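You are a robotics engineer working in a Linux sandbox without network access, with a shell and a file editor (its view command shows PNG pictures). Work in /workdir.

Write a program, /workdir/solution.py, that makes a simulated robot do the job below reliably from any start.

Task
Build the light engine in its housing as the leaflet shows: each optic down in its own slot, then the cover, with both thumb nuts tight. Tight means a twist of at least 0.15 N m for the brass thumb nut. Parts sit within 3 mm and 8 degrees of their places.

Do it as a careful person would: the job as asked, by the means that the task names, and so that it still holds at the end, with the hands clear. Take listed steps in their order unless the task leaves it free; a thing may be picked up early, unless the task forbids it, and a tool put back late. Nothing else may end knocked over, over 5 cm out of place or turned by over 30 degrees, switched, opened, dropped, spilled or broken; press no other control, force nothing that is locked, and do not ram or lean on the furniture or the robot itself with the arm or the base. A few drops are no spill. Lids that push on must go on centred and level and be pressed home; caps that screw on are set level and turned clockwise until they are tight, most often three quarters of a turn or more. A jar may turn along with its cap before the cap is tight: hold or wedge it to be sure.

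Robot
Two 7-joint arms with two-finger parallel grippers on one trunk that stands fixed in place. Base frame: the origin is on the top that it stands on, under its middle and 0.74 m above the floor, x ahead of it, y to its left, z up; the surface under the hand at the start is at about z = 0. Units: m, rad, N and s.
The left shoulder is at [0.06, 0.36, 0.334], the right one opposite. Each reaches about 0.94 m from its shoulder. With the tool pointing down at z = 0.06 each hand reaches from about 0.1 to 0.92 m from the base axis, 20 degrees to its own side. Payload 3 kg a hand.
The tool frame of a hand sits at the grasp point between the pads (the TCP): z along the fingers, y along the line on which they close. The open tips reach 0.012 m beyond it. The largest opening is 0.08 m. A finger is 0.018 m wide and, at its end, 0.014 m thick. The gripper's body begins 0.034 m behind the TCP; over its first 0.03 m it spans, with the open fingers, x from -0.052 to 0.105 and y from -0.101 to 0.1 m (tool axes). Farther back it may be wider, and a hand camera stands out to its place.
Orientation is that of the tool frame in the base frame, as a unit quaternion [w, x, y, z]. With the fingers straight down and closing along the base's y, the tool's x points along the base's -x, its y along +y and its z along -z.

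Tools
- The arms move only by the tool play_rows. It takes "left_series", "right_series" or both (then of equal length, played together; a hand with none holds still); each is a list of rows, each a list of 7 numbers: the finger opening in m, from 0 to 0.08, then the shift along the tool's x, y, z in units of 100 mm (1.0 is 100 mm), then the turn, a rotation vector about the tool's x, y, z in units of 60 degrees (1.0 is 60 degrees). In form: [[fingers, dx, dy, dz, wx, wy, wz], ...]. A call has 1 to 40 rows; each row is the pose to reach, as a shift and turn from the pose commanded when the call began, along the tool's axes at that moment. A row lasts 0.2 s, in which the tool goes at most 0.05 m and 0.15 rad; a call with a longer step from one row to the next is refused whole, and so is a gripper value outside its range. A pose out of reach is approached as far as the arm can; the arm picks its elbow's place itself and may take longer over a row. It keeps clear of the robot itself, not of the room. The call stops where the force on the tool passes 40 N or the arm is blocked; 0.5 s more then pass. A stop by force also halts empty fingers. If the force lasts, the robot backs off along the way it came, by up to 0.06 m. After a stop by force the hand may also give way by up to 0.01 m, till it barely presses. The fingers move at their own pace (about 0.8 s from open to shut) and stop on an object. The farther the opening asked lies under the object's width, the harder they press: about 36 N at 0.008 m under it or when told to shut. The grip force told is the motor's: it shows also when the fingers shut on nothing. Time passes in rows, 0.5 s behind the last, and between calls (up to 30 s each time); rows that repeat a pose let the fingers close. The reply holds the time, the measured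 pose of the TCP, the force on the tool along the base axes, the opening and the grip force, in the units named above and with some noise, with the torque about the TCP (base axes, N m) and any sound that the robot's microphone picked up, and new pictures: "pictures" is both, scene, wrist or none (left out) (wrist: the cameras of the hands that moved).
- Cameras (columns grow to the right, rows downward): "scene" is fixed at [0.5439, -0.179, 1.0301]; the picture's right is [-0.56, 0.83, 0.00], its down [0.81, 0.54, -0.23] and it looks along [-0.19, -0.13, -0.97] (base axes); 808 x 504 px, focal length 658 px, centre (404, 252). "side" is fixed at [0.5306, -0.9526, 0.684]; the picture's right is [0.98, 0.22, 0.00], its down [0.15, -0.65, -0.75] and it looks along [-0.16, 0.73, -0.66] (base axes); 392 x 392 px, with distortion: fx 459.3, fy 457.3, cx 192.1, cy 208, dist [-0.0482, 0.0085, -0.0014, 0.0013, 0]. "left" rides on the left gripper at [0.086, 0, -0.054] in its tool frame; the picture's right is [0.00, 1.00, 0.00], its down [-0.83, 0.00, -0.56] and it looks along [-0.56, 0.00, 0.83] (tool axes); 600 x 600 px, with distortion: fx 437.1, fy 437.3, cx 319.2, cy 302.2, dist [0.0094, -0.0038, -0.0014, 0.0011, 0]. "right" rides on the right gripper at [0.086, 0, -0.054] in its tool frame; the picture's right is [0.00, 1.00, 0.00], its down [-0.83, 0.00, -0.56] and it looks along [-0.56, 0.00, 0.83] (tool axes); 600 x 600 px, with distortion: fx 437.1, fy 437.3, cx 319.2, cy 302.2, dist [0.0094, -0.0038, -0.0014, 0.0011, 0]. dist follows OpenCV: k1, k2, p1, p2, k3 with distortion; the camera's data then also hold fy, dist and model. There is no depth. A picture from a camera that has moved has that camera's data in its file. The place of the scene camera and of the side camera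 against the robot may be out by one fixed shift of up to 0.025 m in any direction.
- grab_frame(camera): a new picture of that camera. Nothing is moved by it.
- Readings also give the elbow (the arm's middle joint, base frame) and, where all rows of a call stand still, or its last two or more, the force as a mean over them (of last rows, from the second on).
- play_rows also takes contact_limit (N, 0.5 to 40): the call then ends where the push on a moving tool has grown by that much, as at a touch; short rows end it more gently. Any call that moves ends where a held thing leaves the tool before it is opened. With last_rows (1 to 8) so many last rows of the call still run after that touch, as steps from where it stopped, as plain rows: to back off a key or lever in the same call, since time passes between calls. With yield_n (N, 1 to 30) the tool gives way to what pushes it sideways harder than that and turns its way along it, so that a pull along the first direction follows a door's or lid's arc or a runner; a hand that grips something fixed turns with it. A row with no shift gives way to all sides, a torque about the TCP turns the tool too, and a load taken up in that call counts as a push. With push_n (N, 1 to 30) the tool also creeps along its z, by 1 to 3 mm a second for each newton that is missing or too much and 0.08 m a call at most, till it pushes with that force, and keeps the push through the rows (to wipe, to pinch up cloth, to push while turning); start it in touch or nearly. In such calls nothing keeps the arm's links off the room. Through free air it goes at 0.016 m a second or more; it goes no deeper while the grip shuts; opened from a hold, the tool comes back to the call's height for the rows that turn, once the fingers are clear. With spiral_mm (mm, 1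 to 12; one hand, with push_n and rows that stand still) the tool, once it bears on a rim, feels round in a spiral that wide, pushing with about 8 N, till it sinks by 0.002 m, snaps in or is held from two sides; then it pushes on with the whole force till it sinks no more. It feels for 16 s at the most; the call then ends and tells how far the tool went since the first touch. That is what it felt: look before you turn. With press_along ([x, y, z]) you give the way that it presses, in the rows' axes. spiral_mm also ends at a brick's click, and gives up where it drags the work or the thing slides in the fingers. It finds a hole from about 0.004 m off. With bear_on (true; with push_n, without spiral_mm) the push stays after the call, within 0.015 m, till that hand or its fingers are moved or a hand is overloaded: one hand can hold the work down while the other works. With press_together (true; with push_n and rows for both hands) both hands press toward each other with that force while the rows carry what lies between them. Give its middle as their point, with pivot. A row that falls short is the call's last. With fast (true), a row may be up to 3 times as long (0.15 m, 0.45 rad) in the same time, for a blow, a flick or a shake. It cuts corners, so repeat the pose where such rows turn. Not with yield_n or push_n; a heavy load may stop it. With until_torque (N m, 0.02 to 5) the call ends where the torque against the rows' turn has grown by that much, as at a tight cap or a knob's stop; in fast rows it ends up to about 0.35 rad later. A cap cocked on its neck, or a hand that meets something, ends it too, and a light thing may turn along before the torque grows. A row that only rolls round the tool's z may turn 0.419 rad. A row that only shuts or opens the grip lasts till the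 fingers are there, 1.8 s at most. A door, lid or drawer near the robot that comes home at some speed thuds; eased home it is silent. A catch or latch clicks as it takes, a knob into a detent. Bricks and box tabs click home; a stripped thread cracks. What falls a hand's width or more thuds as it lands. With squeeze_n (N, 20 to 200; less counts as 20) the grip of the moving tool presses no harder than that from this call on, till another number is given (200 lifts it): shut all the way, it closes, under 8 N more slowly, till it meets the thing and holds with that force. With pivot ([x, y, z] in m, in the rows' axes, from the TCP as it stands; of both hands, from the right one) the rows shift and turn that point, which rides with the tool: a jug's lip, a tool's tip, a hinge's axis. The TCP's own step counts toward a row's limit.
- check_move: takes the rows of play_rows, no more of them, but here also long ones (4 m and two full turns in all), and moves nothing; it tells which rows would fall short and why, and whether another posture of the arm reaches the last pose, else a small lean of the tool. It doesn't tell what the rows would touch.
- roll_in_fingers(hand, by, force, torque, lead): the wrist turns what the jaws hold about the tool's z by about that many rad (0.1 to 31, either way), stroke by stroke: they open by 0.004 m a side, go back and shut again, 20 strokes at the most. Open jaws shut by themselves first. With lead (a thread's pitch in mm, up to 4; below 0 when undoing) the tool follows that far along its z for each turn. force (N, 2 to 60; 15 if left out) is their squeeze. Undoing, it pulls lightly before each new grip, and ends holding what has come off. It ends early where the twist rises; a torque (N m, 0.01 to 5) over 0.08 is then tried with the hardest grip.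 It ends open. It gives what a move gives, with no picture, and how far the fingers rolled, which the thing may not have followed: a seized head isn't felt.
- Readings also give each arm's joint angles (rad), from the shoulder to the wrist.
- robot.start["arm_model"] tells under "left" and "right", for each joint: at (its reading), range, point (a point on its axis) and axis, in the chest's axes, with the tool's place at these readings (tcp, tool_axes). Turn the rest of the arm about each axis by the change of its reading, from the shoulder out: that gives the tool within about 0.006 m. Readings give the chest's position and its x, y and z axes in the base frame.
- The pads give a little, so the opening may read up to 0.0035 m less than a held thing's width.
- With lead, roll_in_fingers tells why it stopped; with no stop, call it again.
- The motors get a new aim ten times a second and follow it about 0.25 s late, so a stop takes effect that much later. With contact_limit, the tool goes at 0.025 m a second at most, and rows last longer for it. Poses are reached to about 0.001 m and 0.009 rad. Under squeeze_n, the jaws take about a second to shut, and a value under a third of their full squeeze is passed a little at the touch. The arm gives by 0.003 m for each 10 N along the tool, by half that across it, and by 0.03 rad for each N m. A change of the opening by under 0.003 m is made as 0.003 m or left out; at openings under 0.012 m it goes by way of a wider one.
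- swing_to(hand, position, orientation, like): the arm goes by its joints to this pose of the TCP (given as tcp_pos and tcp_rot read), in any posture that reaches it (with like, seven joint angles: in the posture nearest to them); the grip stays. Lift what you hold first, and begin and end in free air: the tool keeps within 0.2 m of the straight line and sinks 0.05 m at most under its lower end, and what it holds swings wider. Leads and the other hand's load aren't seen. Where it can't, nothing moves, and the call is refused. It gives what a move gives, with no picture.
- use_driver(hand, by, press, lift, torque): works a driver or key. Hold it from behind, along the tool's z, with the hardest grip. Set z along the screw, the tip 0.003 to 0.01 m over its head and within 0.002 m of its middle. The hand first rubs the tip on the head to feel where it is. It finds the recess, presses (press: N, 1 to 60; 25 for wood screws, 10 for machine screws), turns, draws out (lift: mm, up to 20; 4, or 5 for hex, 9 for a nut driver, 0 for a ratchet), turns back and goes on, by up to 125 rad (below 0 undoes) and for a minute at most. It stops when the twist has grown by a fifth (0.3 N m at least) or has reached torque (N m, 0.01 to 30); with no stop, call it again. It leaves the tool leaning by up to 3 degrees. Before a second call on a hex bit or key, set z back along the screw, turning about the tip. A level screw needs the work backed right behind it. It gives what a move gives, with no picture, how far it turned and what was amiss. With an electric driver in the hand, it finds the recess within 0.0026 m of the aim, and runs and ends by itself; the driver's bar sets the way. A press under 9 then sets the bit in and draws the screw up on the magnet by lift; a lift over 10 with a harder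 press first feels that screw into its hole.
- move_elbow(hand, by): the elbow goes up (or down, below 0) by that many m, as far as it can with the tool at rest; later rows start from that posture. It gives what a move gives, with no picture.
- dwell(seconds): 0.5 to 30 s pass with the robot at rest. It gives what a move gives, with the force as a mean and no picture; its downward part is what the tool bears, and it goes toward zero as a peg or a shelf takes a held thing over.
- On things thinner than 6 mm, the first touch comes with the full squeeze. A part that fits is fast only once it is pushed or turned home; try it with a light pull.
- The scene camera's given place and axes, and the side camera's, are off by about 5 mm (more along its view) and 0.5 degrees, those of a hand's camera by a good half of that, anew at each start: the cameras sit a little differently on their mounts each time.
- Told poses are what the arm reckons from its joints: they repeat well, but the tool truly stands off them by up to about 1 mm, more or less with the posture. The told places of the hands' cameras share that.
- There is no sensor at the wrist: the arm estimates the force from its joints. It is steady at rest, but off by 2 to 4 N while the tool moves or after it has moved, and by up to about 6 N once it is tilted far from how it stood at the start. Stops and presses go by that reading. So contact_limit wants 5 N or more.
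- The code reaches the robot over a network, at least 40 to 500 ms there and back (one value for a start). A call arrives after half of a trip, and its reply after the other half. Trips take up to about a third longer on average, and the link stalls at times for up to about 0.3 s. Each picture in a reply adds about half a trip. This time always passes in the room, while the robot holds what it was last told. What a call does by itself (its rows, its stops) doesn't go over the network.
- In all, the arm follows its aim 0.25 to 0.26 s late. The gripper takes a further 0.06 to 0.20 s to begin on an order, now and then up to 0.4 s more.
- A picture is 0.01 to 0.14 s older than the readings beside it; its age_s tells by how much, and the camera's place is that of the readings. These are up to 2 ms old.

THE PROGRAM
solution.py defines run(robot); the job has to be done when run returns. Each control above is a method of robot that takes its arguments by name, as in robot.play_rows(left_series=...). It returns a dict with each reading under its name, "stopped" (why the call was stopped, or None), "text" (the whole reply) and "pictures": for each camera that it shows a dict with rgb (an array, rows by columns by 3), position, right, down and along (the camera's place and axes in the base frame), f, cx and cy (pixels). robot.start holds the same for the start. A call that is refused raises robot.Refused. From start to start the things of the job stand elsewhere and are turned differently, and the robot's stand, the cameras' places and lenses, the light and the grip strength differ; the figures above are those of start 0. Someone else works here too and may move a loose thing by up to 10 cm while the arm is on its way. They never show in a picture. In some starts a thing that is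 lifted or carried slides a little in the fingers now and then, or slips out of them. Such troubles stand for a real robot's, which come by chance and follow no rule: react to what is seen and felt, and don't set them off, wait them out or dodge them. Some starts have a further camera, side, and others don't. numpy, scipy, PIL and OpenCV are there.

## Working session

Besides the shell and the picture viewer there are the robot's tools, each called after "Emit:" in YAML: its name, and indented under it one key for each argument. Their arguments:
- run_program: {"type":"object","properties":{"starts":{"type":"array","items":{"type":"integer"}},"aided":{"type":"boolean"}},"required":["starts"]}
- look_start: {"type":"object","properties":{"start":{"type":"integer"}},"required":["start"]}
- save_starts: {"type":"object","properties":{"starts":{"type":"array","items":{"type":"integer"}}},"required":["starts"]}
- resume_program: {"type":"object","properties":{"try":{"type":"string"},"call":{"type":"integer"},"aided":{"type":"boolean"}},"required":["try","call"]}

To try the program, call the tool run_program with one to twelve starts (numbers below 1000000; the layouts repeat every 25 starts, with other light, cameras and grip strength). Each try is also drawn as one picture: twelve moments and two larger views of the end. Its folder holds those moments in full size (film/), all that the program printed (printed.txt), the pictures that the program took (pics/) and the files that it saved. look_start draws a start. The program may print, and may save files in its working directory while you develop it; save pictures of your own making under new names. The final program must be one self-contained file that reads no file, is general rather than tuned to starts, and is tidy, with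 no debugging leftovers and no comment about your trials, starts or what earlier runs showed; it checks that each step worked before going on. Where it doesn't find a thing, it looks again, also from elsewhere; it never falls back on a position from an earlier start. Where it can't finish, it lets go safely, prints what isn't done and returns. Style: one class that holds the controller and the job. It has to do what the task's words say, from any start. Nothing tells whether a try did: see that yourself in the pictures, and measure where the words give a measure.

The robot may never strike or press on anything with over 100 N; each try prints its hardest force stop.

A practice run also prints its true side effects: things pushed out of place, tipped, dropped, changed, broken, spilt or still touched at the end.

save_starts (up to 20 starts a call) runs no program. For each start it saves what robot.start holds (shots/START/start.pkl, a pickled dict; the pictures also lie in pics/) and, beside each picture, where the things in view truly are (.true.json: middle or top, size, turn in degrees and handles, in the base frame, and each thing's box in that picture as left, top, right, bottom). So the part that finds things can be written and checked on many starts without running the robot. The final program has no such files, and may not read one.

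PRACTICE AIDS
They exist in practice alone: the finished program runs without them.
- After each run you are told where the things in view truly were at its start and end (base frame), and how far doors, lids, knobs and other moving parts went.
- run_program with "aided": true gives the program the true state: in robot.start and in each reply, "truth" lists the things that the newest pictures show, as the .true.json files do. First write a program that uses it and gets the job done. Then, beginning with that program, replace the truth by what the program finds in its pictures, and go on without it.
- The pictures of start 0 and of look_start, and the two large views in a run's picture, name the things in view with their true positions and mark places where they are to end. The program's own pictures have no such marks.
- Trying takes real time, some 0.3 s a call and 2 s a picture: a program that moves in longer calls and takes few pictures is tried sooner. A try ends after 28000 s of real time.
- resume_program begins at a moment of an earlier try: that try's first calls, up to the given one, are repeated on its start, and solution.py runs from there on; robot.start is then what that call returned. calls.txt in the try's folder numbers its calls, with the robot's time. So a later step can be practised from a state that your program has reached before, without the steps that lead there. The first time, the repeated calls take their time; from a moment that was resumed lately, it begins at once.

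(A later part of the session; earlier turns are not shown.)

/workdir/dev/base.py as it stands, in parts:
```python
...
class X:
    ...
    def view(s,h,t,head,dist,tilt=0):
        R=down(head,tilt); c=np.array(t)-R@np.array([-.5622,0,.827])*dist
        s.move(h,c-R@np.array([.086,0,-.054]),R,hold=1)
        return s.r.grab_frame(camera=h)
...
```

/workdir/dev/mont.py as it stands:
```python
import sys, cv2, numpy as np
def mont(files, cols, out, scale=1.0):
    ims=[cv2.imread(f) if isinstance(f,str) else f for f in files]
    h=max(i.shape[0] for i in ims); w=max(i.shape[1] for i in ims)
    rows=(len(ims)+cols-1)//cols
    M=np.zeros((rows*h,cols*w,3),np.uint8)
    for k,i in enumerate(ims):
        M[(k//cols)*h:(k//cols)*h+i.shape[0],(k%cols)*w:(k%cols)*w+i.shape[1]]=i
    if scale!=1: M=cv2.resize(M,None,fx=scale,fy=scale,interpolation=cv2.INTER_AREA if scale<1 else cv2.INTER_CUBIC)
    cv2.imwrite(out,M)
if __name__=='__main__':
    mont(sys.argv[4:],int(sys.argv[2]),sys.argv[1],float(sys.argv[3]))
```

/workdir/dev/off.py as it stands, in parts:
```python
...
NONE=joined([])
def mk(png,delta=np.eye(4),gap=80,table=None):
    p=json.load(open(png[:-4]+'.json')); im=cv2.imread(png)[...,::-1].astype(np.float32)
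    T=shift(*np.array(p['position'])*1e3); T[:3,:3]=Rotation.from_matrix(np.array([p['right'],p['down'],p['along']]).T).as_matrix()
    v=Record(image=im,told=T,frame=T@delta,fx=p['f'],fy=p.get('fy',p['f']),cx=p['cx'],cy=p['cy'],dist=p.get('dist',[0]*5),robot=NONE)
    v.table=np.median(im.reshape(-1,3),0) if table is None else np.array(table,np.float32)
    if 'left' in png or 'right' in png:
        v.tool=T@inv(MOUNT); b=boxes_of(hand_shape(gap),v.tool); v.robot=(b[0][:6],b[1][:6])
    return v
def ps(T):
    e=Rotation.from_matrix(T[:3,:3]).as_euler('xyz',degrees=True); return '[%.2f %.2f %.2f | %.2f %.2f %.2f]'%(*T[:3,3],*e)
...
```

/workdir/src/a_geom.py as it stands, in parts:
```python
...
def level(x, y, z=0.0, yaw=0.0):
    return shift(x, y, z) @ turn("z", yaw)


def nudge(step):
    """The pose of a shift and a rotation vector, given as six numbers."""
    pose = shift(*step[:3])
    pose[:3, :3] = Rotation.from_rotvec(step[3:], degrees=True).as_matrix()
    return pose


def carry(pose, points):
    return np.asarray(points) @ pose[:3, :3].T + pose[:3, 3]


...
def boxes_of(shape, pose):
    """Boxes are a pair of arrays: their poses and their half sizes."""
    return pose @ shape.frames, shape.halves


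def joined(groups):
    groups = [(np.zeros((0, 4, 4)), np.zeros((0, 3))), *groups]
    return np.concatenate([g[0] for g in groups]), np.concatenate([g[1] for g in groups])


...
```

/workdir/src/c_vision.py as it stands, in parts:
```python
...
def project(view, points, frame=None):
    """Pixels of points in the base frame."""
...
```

```bash
cd /workdir/dev; cat > t2.py <<'E'
from off import *
D='/workdir/runs/005_start6/pics/'
TB=(130,133,141)
V=lambda i,d=np.eye(4):mk(D+f'{i:03d}_right.png',d,table=TB)
def calib(ids,H):
    x=np.zeros(12); ms=[]
    for k,i in enumerate(ids):
        v=V(i,nudge(x[:6])); t=time.time()
        f=fit([v],HOUSING,H@nudge(x[6:]),(3,3,3,.3,.3,.7) if k<3 else (1,1,1,.3,.3,.3),NONE); ms+=f.matches
        def res(x):
            r=[np.sum((project(m.view,carry(H@nudge(x[6:]),m.points),m.view.told@nudge(x[:6]))-m.pixels)*m.normals,1)*.5 for m in ms]
            return np.concatenate(r+[x/[3,3,4,.3,.3,.3,30,30,1,.1,.1,3]])
        x=least_squares(res,x).x
        print(i,round(f.support,2),f.count,x[:6],ps(H@nudge(x[6:])),round(np.std(res(x))*2,2),round(time.time()-t,2))
    return nudge(x[:6]),H@nudge(x[6:])
if __name__=='__main__':
    calib([50,35,40,45,27,3],level(371,-283,0,-45.3))
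    d,H=calib([50,37,42,47,32,25,3,6,15,30],level(371,-283,0,-45.3))
    pickle.dump((d,H),open('cal6.pkl','wb'))
    cov=boxes_of(HOUSING,H)
    for name,T,ids in (('prism',level(411,-114,0,-153),[25,27,42,74,76,79,81]),('objective',level(340,54,0,111),[86,99,101,106]),('cover',level(205.5,-5.5,0,58.2),[99,101,104,106,108,111]),('nut',level(227,-315),[3,47,50,45])):
        for i in ids:
            f=fit([V(i,d)],KINDS[name].shape,T,(2,2,0,0,0,2),cov); g=fit([V(i,d)],KINDS[name].shape,f.pose,(2,2,2,0,0,1),cov); print(name,i,ps(f.pose),round(f.support,2),f.count,ps(g.pose),round(g.support,2))
    for i in (52,54,57,59,61,64,66,68,71):
        f=fit([V(i,d)],FULL_RACK,level(538.8,-474.8,0,-40),(2,2,2,0,0,1),cov); print(i,ps(f.pose),round(f.support,2),f.count)
    vs=[V(i,d) for i in (52,54,57,59,61,64,66,68,71)]
    R=fit(vs,FULL_RACK,f.pose,(1,1,0,0,0,.3),cov).pose
    for k,(n,p) in enumerate(HOLDERS):
        c=joined([boxes_of(RACK,R)]+[boxes_of(KINDS[m].shape,R@q) for j,(m,q) in enumerate(HOLDERS) if j!=k])
        f=fit(vs,KINDS[n].shape,R@p,(1,1,1,0,0,1),c); print(n,ps(inv(R)@f.pose),round(f.support,2))
E
python3 t2.py
```

```text
50 0.96 525 [ 0.01  0.7  -2.72 -0.07  0.2   0.09] [371.96 -284.70 -0.19 | 0.01 -0.02 -45.05] 0.39 0.09
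35 0.97 640 [ 3.5   0.16 -2.9  -0.08  0.24  0.05] [368.29 -285.25 -0.18 | 0.02 -0.02 -44.99] 0.36 0.15
40 0.94 609 [ 3.37  0.44 -3.   -0.02  0.28 -0.02] [368.31 -285.32 0.04 | 0.10 -0.03 -44.93] 0.42 0.13
45 0.99 648 [ 2.92  0.6  -3.29  0.    0.43 -0.31] [368.32 -285.50 0.38 | 0.07 -0.02 -44.61] 0.42 0.13
27 0.98 474 [ 3.63  1.03 -3.75  0.01  0.22  0.07] [368.24 -285.20 1.06 | 0.06 -0.05 -45.05] 0.42 0.1
3 1.0 466 [ 3.44  0.43 -2.93 -0.02  0.28  0.09] [368.24 -285.22 0.11 | 0.06 -0.04 -45.05] 0.42 0.1
50 0.96 525 [ 0.01  0.7  -2.72 -0.07  0.2   0.09] [371.96 -284.70 -0.19 | 0.01 -0.02 -45.05] 0.39 0.12
37 0.92 681 [ 3.7   0.16 -2.73 -0.08  0.19 -0.02] [368.43 -285.25 -0.20 | 0.04 -0.07 -44.92] 0.38 0.11
42 0.91 646 [ 2.84  0.08 -3.34 -0.09  0.42  0.01] [368.10 -285.42 0.24 | 0.08 -0.02 -44.89] 0.41 0.21
47 0.99 540 [ 3.16  0.2  -3.2  -0.09  0.33 -0.02] [368.23 -285.30 0.24 | -0.03 -0.02 -44.89] 0.42 0.15
32 0.98 600 [ 3.33  0.41 -3.52 -0.08  0.28  0.13] [368.19 -285.23 0.61 | -0.03 0.01 -45.05] 0.42 0.13
25 0.98 456 [ 3.52  0.14 -3.17 -0.11  0.24  0.19] [368.18 -285.20 0.29 | -0.01 -0.00 -45.12] 0.42 0.11
3 0.99 465 [ 3.34 -0.18 -2.74 -0.12  0.3   0.19] [368.19 -285.22 -0.23 | -0.01 0.01 -45.10] 0.42 0.17
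6 0.99 595 [ 3.41  0.01 -2.91 -0.09  0.28  0.17] [368.21 -285.24 -0.05 | 0.00 0.00 -45.10] 0.42 0.23
15 0.98 611 [ 3.42 -0.03 -2.84 -0.1   0.28  0.17] [368.22 -285.25 -0.11 | 0.01 -0.01 -45.10] 0.42 0.21
30 0.98 493 [ 3.27 -0.06 -2.86 -0.1   0.32  0.14] [368.22 -285.27 -0.11 | 0.00 0.03 -45.06] 0.41 0.15
prism 25 [411.12 -114.01 -0.00 | 0.00 0.00 -153.70] 0.98 81 [410.96 -114.13 0.14 | 0.00 0.00 -153.75] 0.96
prism 27 [411.05 -114.37 0.00 | 0.00 0.00 -153.32] 0.89 104 [411.05 -114.34 -0.04 | 0.00 0.00 -153.33] 0.87
prism 42 [410.58 -114.37 0.00 | 0.00 0.00 -153.59] 0.98 62 [410.58 -114.28 -0.05 | 0.00 0.00 -153.68] 0.98
prism 74 [411.20 -114.18 0.00 | 0.00 0.00 -153.19] 0.84 105 [411.08 -114.13 0.17 | 0.00 0.00 -153.21] 0.83
prism 76 [410.78 -114.48 0.00 | 0.00 0.00 -153.31] 1.0 63 [410.78 -114.48 0.08 | 0.00 0.00 -153.34] 1.0
prism 79 [410.96 -114.32 0.00 | 0.00 0.00 -153.32] 0.9 105 [410.88 -114.48 0.23 | 0.00 0.00 -153.25] 0.9
prism 81 [410.81 -114.28 0.00 | 0.00 0.00 -153.61] 0.93 105 [410.83 -114.30 0.03 | 0.00 0.00 -153.64] 0.92
objective 86 [340.04 52.94 0.00 | 0.00 0.00 111.20] 0.8 188 [339.56 54.54 -1.02 | 0.00 0.00 111.27] 0.8
objective 99 [339.94 53.65 0.00 | 0.00 0.00 111.01] 0.83 154 [340.37 53.72 -1.48 | 0.00 0.00 110.99] 0.8
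objective 101 [339.87 53.73 0.00 | 0.00 0.00 110.92] 0.85 136 [339.74 53.66 0.11 | 0.00 0.00 110.91] 0.85
objective 106 [339.90 53.60 0.00 | 0.00 0.00 110.76] 0.55 283 [340.12 53.50 -1.20 | 0.00 0.00 111.01] 0.63
cover 99 [205.46 -5.84 0.00 | 0.00 0.00 57.95] 0.96 327 [205.59 -5.59 -0.81 | 0.00 0.00 57.95] 0.97
cover 101 [204.99 -5.98 0.00 | 0.00 0.00 58.01] 0.86 441 [206.19 -4.51 -1.29 | 0.00 0.00 58.01] 0.84
cover 104 [205.03 -5.55 0.00 | 0.00 0.00 57.99] 0.44 403 [204.39 -3.64 -2.94 | 0.00 0.00 57.97] 0.75
cover 106 [205.23 -5.84 0.00 | 0.00 0.00 57.95] 0.88 253 [205.27 -5.43 -0.96 | 0.00 0.00 57.97] 0.91
cover 108 [205.80 -5.33 0.00 | 0.00 0.00 57.99] 0.9 316 [205.71 -5.45 -0.33 | 0.00 0.00 57.98] 0.9
cover 111 [205.38 -5.39 0.00 | 0.00 0.00 57.97] 0.8 408 [205.10 -5.50 -1.17 | 0.00 0.00 57.97] 0.8
nut 3 [226.84 -315.29 0.00 | 0.00 0.00 -0.02] 1.0 27 [226.64 -315.41 -0.41 | 0.00 0.00 -0.02] 1.0
nut 47 [226.64 -315.27 0.00 | 0.00 0.00 -0.03] 0.92 37 [226.08 -315.32 -0.28 | 0.00 0.00 -0.03] 0.95
nut 50 [226.36 -315.16 0.00 | 0.00 0.00 0.03] 1.0 25 [226.38 -315.17 0.05 | 0.00 0.00 0.04] 0.96
nut 45 [227.00 -315.00 0.00 | 0.00 0.00 0.00] 0.0 0 [227.00 -315.00 0.00 | 0.00 0.00 0.00] 0.0
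52 [538.20 -475.27 -0.91 | 0.00 0.00 -40.25] 0.85 1112
54 [538.52 -475.19 -0.57 | 0.00 0.00 -40.23] 0.82 1387
57 [538.23 -475.01 -0.13 | 0.00 0.00 -40.14] 0.82 1038
59 [538.61 -475.12 -0.25 | 0.00 0.00 -40.10] 0.83 1076
61 [538.55 -474.75 -0.36 | 0.00 0.00 -40.16] 0.75 1373
64 [538.66 -475.20 -0.39 | 0.00 0.00 -40.11] 0.73 1393
66 [538.72 -474.93 -0.54 | 0.00 0.00 -40.25] 0.78 1039
68 [538.30 -475.08 -0.16 | 0.00 0.00 -40.18] 0.84 1007
71 [538.73 -474.97 -0.10 | 0.00 0.00 -40.15] 0.84 1290
mirror [-33.07 -95.89 7.78 | 0.00 0.00 -0.38] 0.84
green panel [-32.98 -64.04 7.69 | 0.00 0.00 -0.40] 0.67
lens array [-33.01 -32.09 8.09 | 0.00 0.00 -0.06] 0.86
pink splitter [-32.91 -0.06 7.79 | 0.00 0.00 -0.06] 0.9
relay lens [-32.88 32.09 7.33 | 0.00 0.00 -0.07] 0.9
ultraviolet filter [-32.91 64.25 7.62 | 0.00 0.00 -0.06] 0.85
mirror [-33.15 96.05 7.90 | 0.00 0.00 -0.25] 0.79
condenser [32.69 -96.02 7.71 | 0.00 0.00 -0.10] 0.72
red panel [32.85 -63.83 8.18 | 0.00 0.00 -0.48] 0.74
yellow splitter [33.00 -32.06 7.83 | 0.00 0.00 -0.52] 0.86
lens array [33.17 -0.01 7.81 | 0.00 0.00 0.07] 0.83
blue panel [33.17 32.16 7.81 | 0.00 0.00 -0.12] 0.68
mirror [32.82 64.12 7.78 | 0.00 0.00 -0.16] 0.82
converter [32.70 95.86 7.59 | 0.00 0.00 -0.10] 0.78
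```

```bash
cd /workdir && cat src/a_geom.py src/b_shapes.py
```

```text
"""Builds the light engine: sixteen optics into their slots, the cover, two thumb nuts.

Every thing is described by a few convex solids. These serve to find it in a
picture, to fit its outline there, and to keep hands and loads clear of it.
Lengths are in millimetres, angles in degrees, poses are 4 x 4 matrices.
"""

from itertools import product
from types import SimpleNamespace as Record

import cv2
import numpy as np
from numpy.linalg import inv, norm
from scipy.optimize import least_squares
from scipy.spatial.transform import Rotation

# ---------------------------------------------------------------- geometry

CORNERS = np.array(list(product((-1.0, 1.0), repeat=3)))
DOWN = np.diag([-1.0, 1.0, -1.0, 1.0])


def shift(x=0.0, y=0.0, z=0.0):
    pose = np.eye(4)
    pose[:3, 3] = x, y, z
    return pose


def turn(axis, degrees):
    i, j = {"x": (1, 2), "y": (2, 0), "z": (0, 1)}[axis]
    cos, sin = np.cos(np.radians(degrees)), np.sin(np.radians(degrees))
    pose = np.eye(4)
    pose[i, i], pose[i, j], pose[j, i], pose[j, j] = cos, -sin, sin, cos
    return pose


def level(x, y, z=0.0, yaw=0.0):
    return shift(x, y, z) @ turn("z", yaw)


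def nudge(step):
    """The pose of a shift and a rotation vector, given as six numbers."""
    pose = shift(*step[:3])
    pose[:3, :3] = Rotation.from_rotvec(step[3:], degrees=True).as_matrix()
    return pose


def carry(pose, points):
    return np.asarray(points) @ pose[:3, :3].T + pose[:3, 3]


def unit(vectors):
    return vectors / np.maximum(norm(vectors, axis=-1, keepdims=True), 1e-9)


def yaw_of(pose):
    return np.degrees(np.arctan2(pose[1, 0], pose[0, 0]))


def distance(a, b):
    return norm(a[:3, 3] - b[:3, 3])


def angle(a, b):
    return np.degrees(np.arccos(np.clip((np.sum(a[:3, :3] * b[:3, :3]) - 1) / 2, -1, 1)))


def boxes_of(shape, pose):
    """Boxes are a pair of arrays: their poses and their half sizes."""
    return pose @ shape.frames, shape.halves


def joined(groups):
    groups = [(np.zeros((0, 4, 4)), np.zeros((0, 3))), *groups]
    return np.concatenate([g[0] for g in groups]), np.concatenate([g[1] for g in groups])


def clearance(these, those, enough=40.0):
    """A lower bound of the gap between two sets of boxes, by separating axes."""
    (frames_a, halves_a), (frames_b, halves_b) = these, those
    apart = frames_a[:, None, :3, 3] - frames_b[None, :, :3, 3]
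    outside = np.abs(np.einsum("abi,bij->abj", apart, frames_b[:, :3, :3])) - halves_b
    rough = norm(np.maximum(outside, 0), axis=2) - norm(halves_a, axis=1)[:, None]
    a, b = np.nonzero(rough < enough)
    if not len(a):
        return enough
    axes_a, axes_b = frames_a[a, :3, :3], frames_b[b, :3, :3]
    rows_a, rows_b = axes_a.transpose(0, 2, 1), axes_b.transpose(0, 2, 1)
    crossed = np.cross(rows_a[:, :, None], rows_b[:, None]).reshape(-1, 9, 3)
    axes = np.concatenate([rows_a, rows_b, unit(crossed + 1e-7)], axis=1)
    gaps = (np.abs(axes @ apart[a, b, :, None])
            - np.abs(axes @ axes_a) @ halves_a[a, :, None]
            - np.abs(axes @ axes_b) @ halves_b[b, :, None])
    return min(enough, gaps.max(axis=(1, 2)).min())


def blocked(eye, points, boxes, margin=0.0):
    """Tells for each box and each point whether the box stands between it and the eye."""
    result = np.zeros((len(boxes[0]), len(points)), bool)
    rays = (points - eye).T
    for row, frame, half in zip(result, *boxes):
        origin = ((eye - frame[:3, 3]) @ frame[:3, :3])[:, None]
        pace = 1 / (frame[:3, :3].T @ rays + 1e-9)
        middle, spread = -origin * pace, (half + margin)[:, None] * np.abs(pace)
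        enters, leaves = (middle - spread).max(axis=0), (middle + spread).min(axis=0)
        row[:] = (enters < leaves) & (enters < 1) & (leaves > 0)
    return result


# ---------------------------------------------------------------- shapes

# Colours are ratios to the colour of the table.
BLACK, DARK, GREY, WHITE = (.22, .22, .22), (.4, .4, .4), (.65, .67, .65), (1.45, 1.45, 1.45)
SILVER, GLASS, CYAN = (1.3, 1.32, 1.28), (1.2, 1.3, 1.3), (1.05, 1.27, 1.27)
BEIGE, PAPER, BRASS = (1.2, 1.15, 1.05), (1.25, 1.21, 1.06), (1.15, .8, .18)
RED, GREEN, BLUE = (1.25, .28, .28), (.28, .8, .36), (.25, .45, .95)
ORANGE, PINK = (1.1, .5, .25), (1.4, .65, .9)
YELLOW, PURPLE = (1.4, 1.15, .25), (.65, .35, 1.0)


def solid(frame, half, points, colour, outline):
    """outline is None, "plain", or "bright" for paint that is lighter than its ground."""
    return Record(frame=frame, half=np.array(half, float), points=carry(frame, points),
                  colour=colour, outline=outline)


def block(xs, ys, zs, colour=GREY, outline=None, bevel=0.0, at=np.eye(4)):
    low, high = np.sort([xs, ys, zs]).T
    half = (high - low) / 2
    points = np.concatenate([CORNERS * (half - bevel * (1 - axis)) for axis in np.eye(3)])
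    return solid(at @ shift(*(low + half)), half, np.unique(points, axis=0), colour, outline)


def drum(radius, zs, colour=GREY, outline=None, at=np.eye(4)):
    half = (zs[1] - zs[0]) / 2
    points = [(radius * np.cos(a), radius * np.sin(a), z)
              for a in np.radians(np.arange(0, 360, 10)) for z in (-half, half)]
    return solid(at @ shift(z=zs[0] + half), (radius, radius, half), points, colour, outline)


def column(radius, zs, at=np.eye(4)):
    """An eight-sided stand-in for a round obstacle."""
    return [block(span(2 * radius), span(.83 * radius), zs, at=at @ turn("z", yaw))
            for yaw in (0, 45, 90, 135)]


def span(size):
    return -size / 2, size / 2


def shape(solids, period=360):
    """period is the turn about z after which the shape looks the same; 0 if it is round."""
    points = np.concatenate([s.points for s in solids])
    return Record(solids=solids, period=period, points=points,
                  middle=(points.min(axis=0) + points.max(axis=0)) / 2,
                  frames=np.array([s.frame for s in solids]),
                  halves=np.array([s.half for s in solids]))


# Flat optics: width, thickness and colour.
PLATES = {
    "red panel": (28, 6, RED), "green panel": (28, 6, GREEN), "blue panel": (28, 6, BLUE),
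    "mirror": (42, 5, SILVER), "relay lens": (28, 6, ORANGE),
    "pink splitter": (42, 5, PINK), "yellow splitter": (42, 5, YELLOW),
    "lens array": (36, 6, GLASS), "ultraviolet filter": (36, 5, PURPLE),
    "condenser": (36, 8, BLACK), "converter": (36, 8, BRASS),
}
FLOOR, GUIDE_TOP, POST_TOP, STUD_TOP = 12.0, 27.0, 50.5, 63.0
COVER_THICKNESS = 4.0

# The leaflet's steps in order, each with its place in the housing. The housing's
# origin lies under the prism; x runs away from the lamp, y away from the objective.
STEPS = [
    ("prism", level(0, 0, FLOOR)),
    ("red panel", level(24, 0, FLOOR, 90)),
    ("green panel", level(0, 24, FLOOR)),
    ("blue panel", level(-24, 0, FLOOR, 90)),
    ("mirror", level(-53, 0, FLOOR, -45)),
    ("mirror", level(53, 0, FLOOR, 45)),
    ("mirror", level(53, 68, FLOOR, -45)),
    ("relay lens", level(53, 34, FLOOR)),
    ("pink splitter", level(0, 68, FLOOR, -45)),
    ("yellow splitter", level(-53, 68, FLOOR, -45)),
    ("lens array", level(-170, 68, FLOOR, 90)),
    ("lens array", level(-146, 68, FLOOR, 90)),
    ("ultraviolet filter", level(-194, 68, FLOOR, 90)),
    ("condenser", level(-96, 68, FLOOR, 90)),
    ("converter", level(-122, 68, FLOOR, 90)),
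    ("objective", level(0, -52.5, FLOOR)),
    ("cover", level(-62, 68, POST_TOP)),
    ("nut", level(-211, 68, POST_TOP + COVER_THICKNESS)),
    ("nut", level(87, 68, POST_TOP + COVER_THICKNESS)),
]

# The rack has a holder made to measure for each flat optic.
RACK_ROWS = {
    -33: ("mirror", "green panel", "lens array", "pink splitter", "relay lens",
          "ultraviolet filter", "mirror"),
    33: ("condenser", "red panel", "yellow splitter", "lens array", "blue panel",
         "mirror", "converter"),
}
HOLDERS = [(name, level(x, 32 * (index - 3), 8))
           for x, row in RACK_ROWS.items() for index, name in enumerate(row)]


def guides(width, thickness, height, at, colour):
    return [block((side * (width / 2 - 3.7), side * (width / 2 + 3.3)), span(thickness + 6.6),
                  (0, height), colour, at=at) for side in (-1, 1)]


def plate_solids(name, at=np.eye(4)):
    width, thickness, colour = PLATES[name]
    if "panel" in name:
        return [block(span(width), span(thickness), (0, 36), WHITE, "plain", .6, at),
                block(span(16), span(thickness), (36, 51), colour, "plain", .6, at)]
    return [block(span(width), span(thickness), (0, 38), colour, "plain", .6, at)]


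def housing_shape():
    solids = [block((-232, 109), (37, 99), (0, 8), WHITE, bevel=1.2),
              block((-82, 82), (-75, 37), (0, 8), WHITE, bevel=1.2),
              block((-219, 96), (41, 95), (8, FLOOR), DARK),
              block((-79, 79), (-33, 41), (8, FLOOR), DARK),
              block((-26, 26), (-75, -33), (8, FLOOR), DARK, "plain", .5)]
    walls = [((-219, 96), (92, 95)), ((-219, -76), (41, 44)), ((76, 96), (41, 44)),
             ((-79, -76), (-33, 41)), ((76, 79), (-33, 41)),
             ((-79, -27), (-33, -30)), ((27, 79), (-33, -30))]
    solids += [block(xs, ys, (FLOOR, 22), BLACK) for xs, ys in walls]
    beams = [((-189, -176), (67, 69), WHITE), ((-164, -152), (67, 69), WHITE),
             ((-140, -129), (67, 69), WHITE), ((-115, -103), (67, 69), WHITE),
             ((-89, -62), (67, 69), WHITE), ((-44, -9), (67, 69), YELLOW),
             ((9, 44), (67, 69), RED), ((-54, -52), (9, 59), BLUE), ((-1, 1), (30, 59), GREEN),
             ((52, 54), (9, 28), RED), ((52, 54), (40, 59), RED),
             ((-44, -30), (-1, 1), BLUE), ((30, 44), (-1, 1), RED)]
    solids += [block(xs, ys, (FLOOR + .1, FLOOR + .1), colour, "bright") for xs, ys, colour in beams]
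    for name, place in STEPS:
        if name in PLATES:
            width, thickness, colour = PLATES[name]
            solids += guides(width, thickness, GUIDE_TOP - FLOOR, place, DARK)
            if colour is not BLACK:
                solids.append(block(span(width), span(thickness + 3), (.2, .2), colour, "bright", at=place))
        elif name == "nut":
            foot = shift(*place[:2, 3])
            solids += [drum(6.5, (FLOOR, POST_TOP), DARK, at=foot),
                       drum(2.5, (POST_TOP, STUD_TOP), SILVER, at=foot)]
    solids += guides(44, 5, GUIDE_TOP - FLOOR, level(0, -24.5, FLOOR), DARK)
    solids += [block((8.3, 16.3), (8.3, 16.3), (FLOOR, 19), DARK, at=turn("z", yaw))
               for yaw in (0, 90, 180, 270)]
    return shape(solids)


def rack_shape(filled):
    solids = [block(span(128), span(224), (0, 8), BEIGE, "plain", 1.2)]
    for name, place in HOLDERS:
        solids += plate_solids(name, place) if filled else guides(*PLATES[name][:2], 9, place, BEIGE)
    return shape(solids)


def hand_shape(gap):
    """The gripper in the tool frame: the fingers first, then its body and camera."""
    fingers = [block(span(width), (side * (gap / 2 + inner), side * (gap / 2 + outer)), zs)
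               for side in (-1, 1)
               for width, inner, outer, zs in ((18, 0, 14.5, (-7, 12)), (19, 8, 20, (-16, -7)),
                                               (21, 10, 27, (-36, -16)))]
    body = [block(span(42), span(202), (-50, -34)), block(span(50), span(206), (-125, -50)),
            block((-52, 0), span(38), (-88, -42)),
            block((-16, 16), span(34), (-24, 3), at=shift(86, 0, -54) @ turn("y", -34)),
            block((20, 92), span(14), (-100, -68))]
    return Record(frames=np.array([s.frame for s in fingers + body]),
                  halves=np.array([s.half for s in fingers + body]))


FINGER_BOXES = 6
HOUSING, RACK, FULL_RACK = housing_shape(), rack_shape(False), rack_shape(True)
LEAFLET = shape([block(span(420), (0, 297), (-2, 0), PAPER, "plain", at=shift(z=6) @ turn("x", 57))])
MAST = shape(column(50, (0, 50)) + [block((-125, 45), span(70), (50, 125)),
                                    block((-110, -62), span(48), (125, 1000))])
ARM_BASE = shape(column(76, (0, 140)) + column(66, (140, 400)) + [block((-155, 0), span(190), (0, 80))])


def pinch(point, axis, width, cost=0.0):
    """A way to hold a part: the pads meet at the point, closing along the axis."""
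    return Record(point=np.array(point, float), axis=np.array(axis, float), width=width, cost=cost)


def part_kinds():
    """For each kind of part its shape, its pinches and how deep it sinks into its place."""
    across, through = (1, 0, 0), (0, 1, 0)
    kinds = {}
    for name, (width, thickness, _) in PLATES.items():
        height, edges = (47, 16) if "panel" in name else (32, width)
        pinches = [pinch((0, y, height), across, edges, abs(y)) for y in (0, -3, 3)]
        pinches += [pinch((x, 0, height), through, thickness, 12 + abs(x)) for x in (0, -3, 3)]
        kinds[name] = Record(shape=shape(plate_solids(name), 180), pinches=pinches, depth=15)
    cross = [block(span(33), span(.1), (34.1, 34.1), PINK, at=turn("z", yaw)) for yaw in (45, 135)]
    kinds["prism"] = Record(
        shape=shape([block(span(26), span(26), (0, 34), CYAN, "plain", .6), *cross], 90),
        pinches=[pinch((0, 0, 26), axis, 26) for axis in (across, through)], depth=7)
    barrel = shift(z=20) @ turn("x", -90)
    kinds["objective"] = Record(
        shape=shape([block(span(44), (25.5, 30.5), (0, 40), GREY, "plain", .8),
                     drum(13.5, (9.5, 25.5), BLACK, "plain", barrel),
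                     drum(15.5, (-6, 9.5), BLACK, "plain", barrel),
                     drum(17, (-30.5, -6), BLACK, "plain", barrel)]),
        pinches=[pinch((0, -15, 22), across, 34), pinch((0, 28, 32), across, 44, 10)], depth=15)
    kinds["cover"] = Record(
        shape=shape([block(span(316), span(46), (0, COVER_THICKNESS), DARK, "plain"),
                     block(span(70), span(8), (COVER_THICKNESS, 18), DARK, "plain", 1.2)], 180),
        pinches=[pinch((0, 0, 15), through, 8)], depth=13)
    kinds["nut"] = Record(
        shape=shape([drum(11, (5, 16), BRASS, "plain"), drum(7, (0, 5), BRASS, "plain")], 0),
        pinches=[pinch((0, 0, 13), turn("z", yaw)[:3, 0], 22) for yaw in range(0, 180, 15)], depth=9)
    return kinds


KINDS = part_kinds()
```

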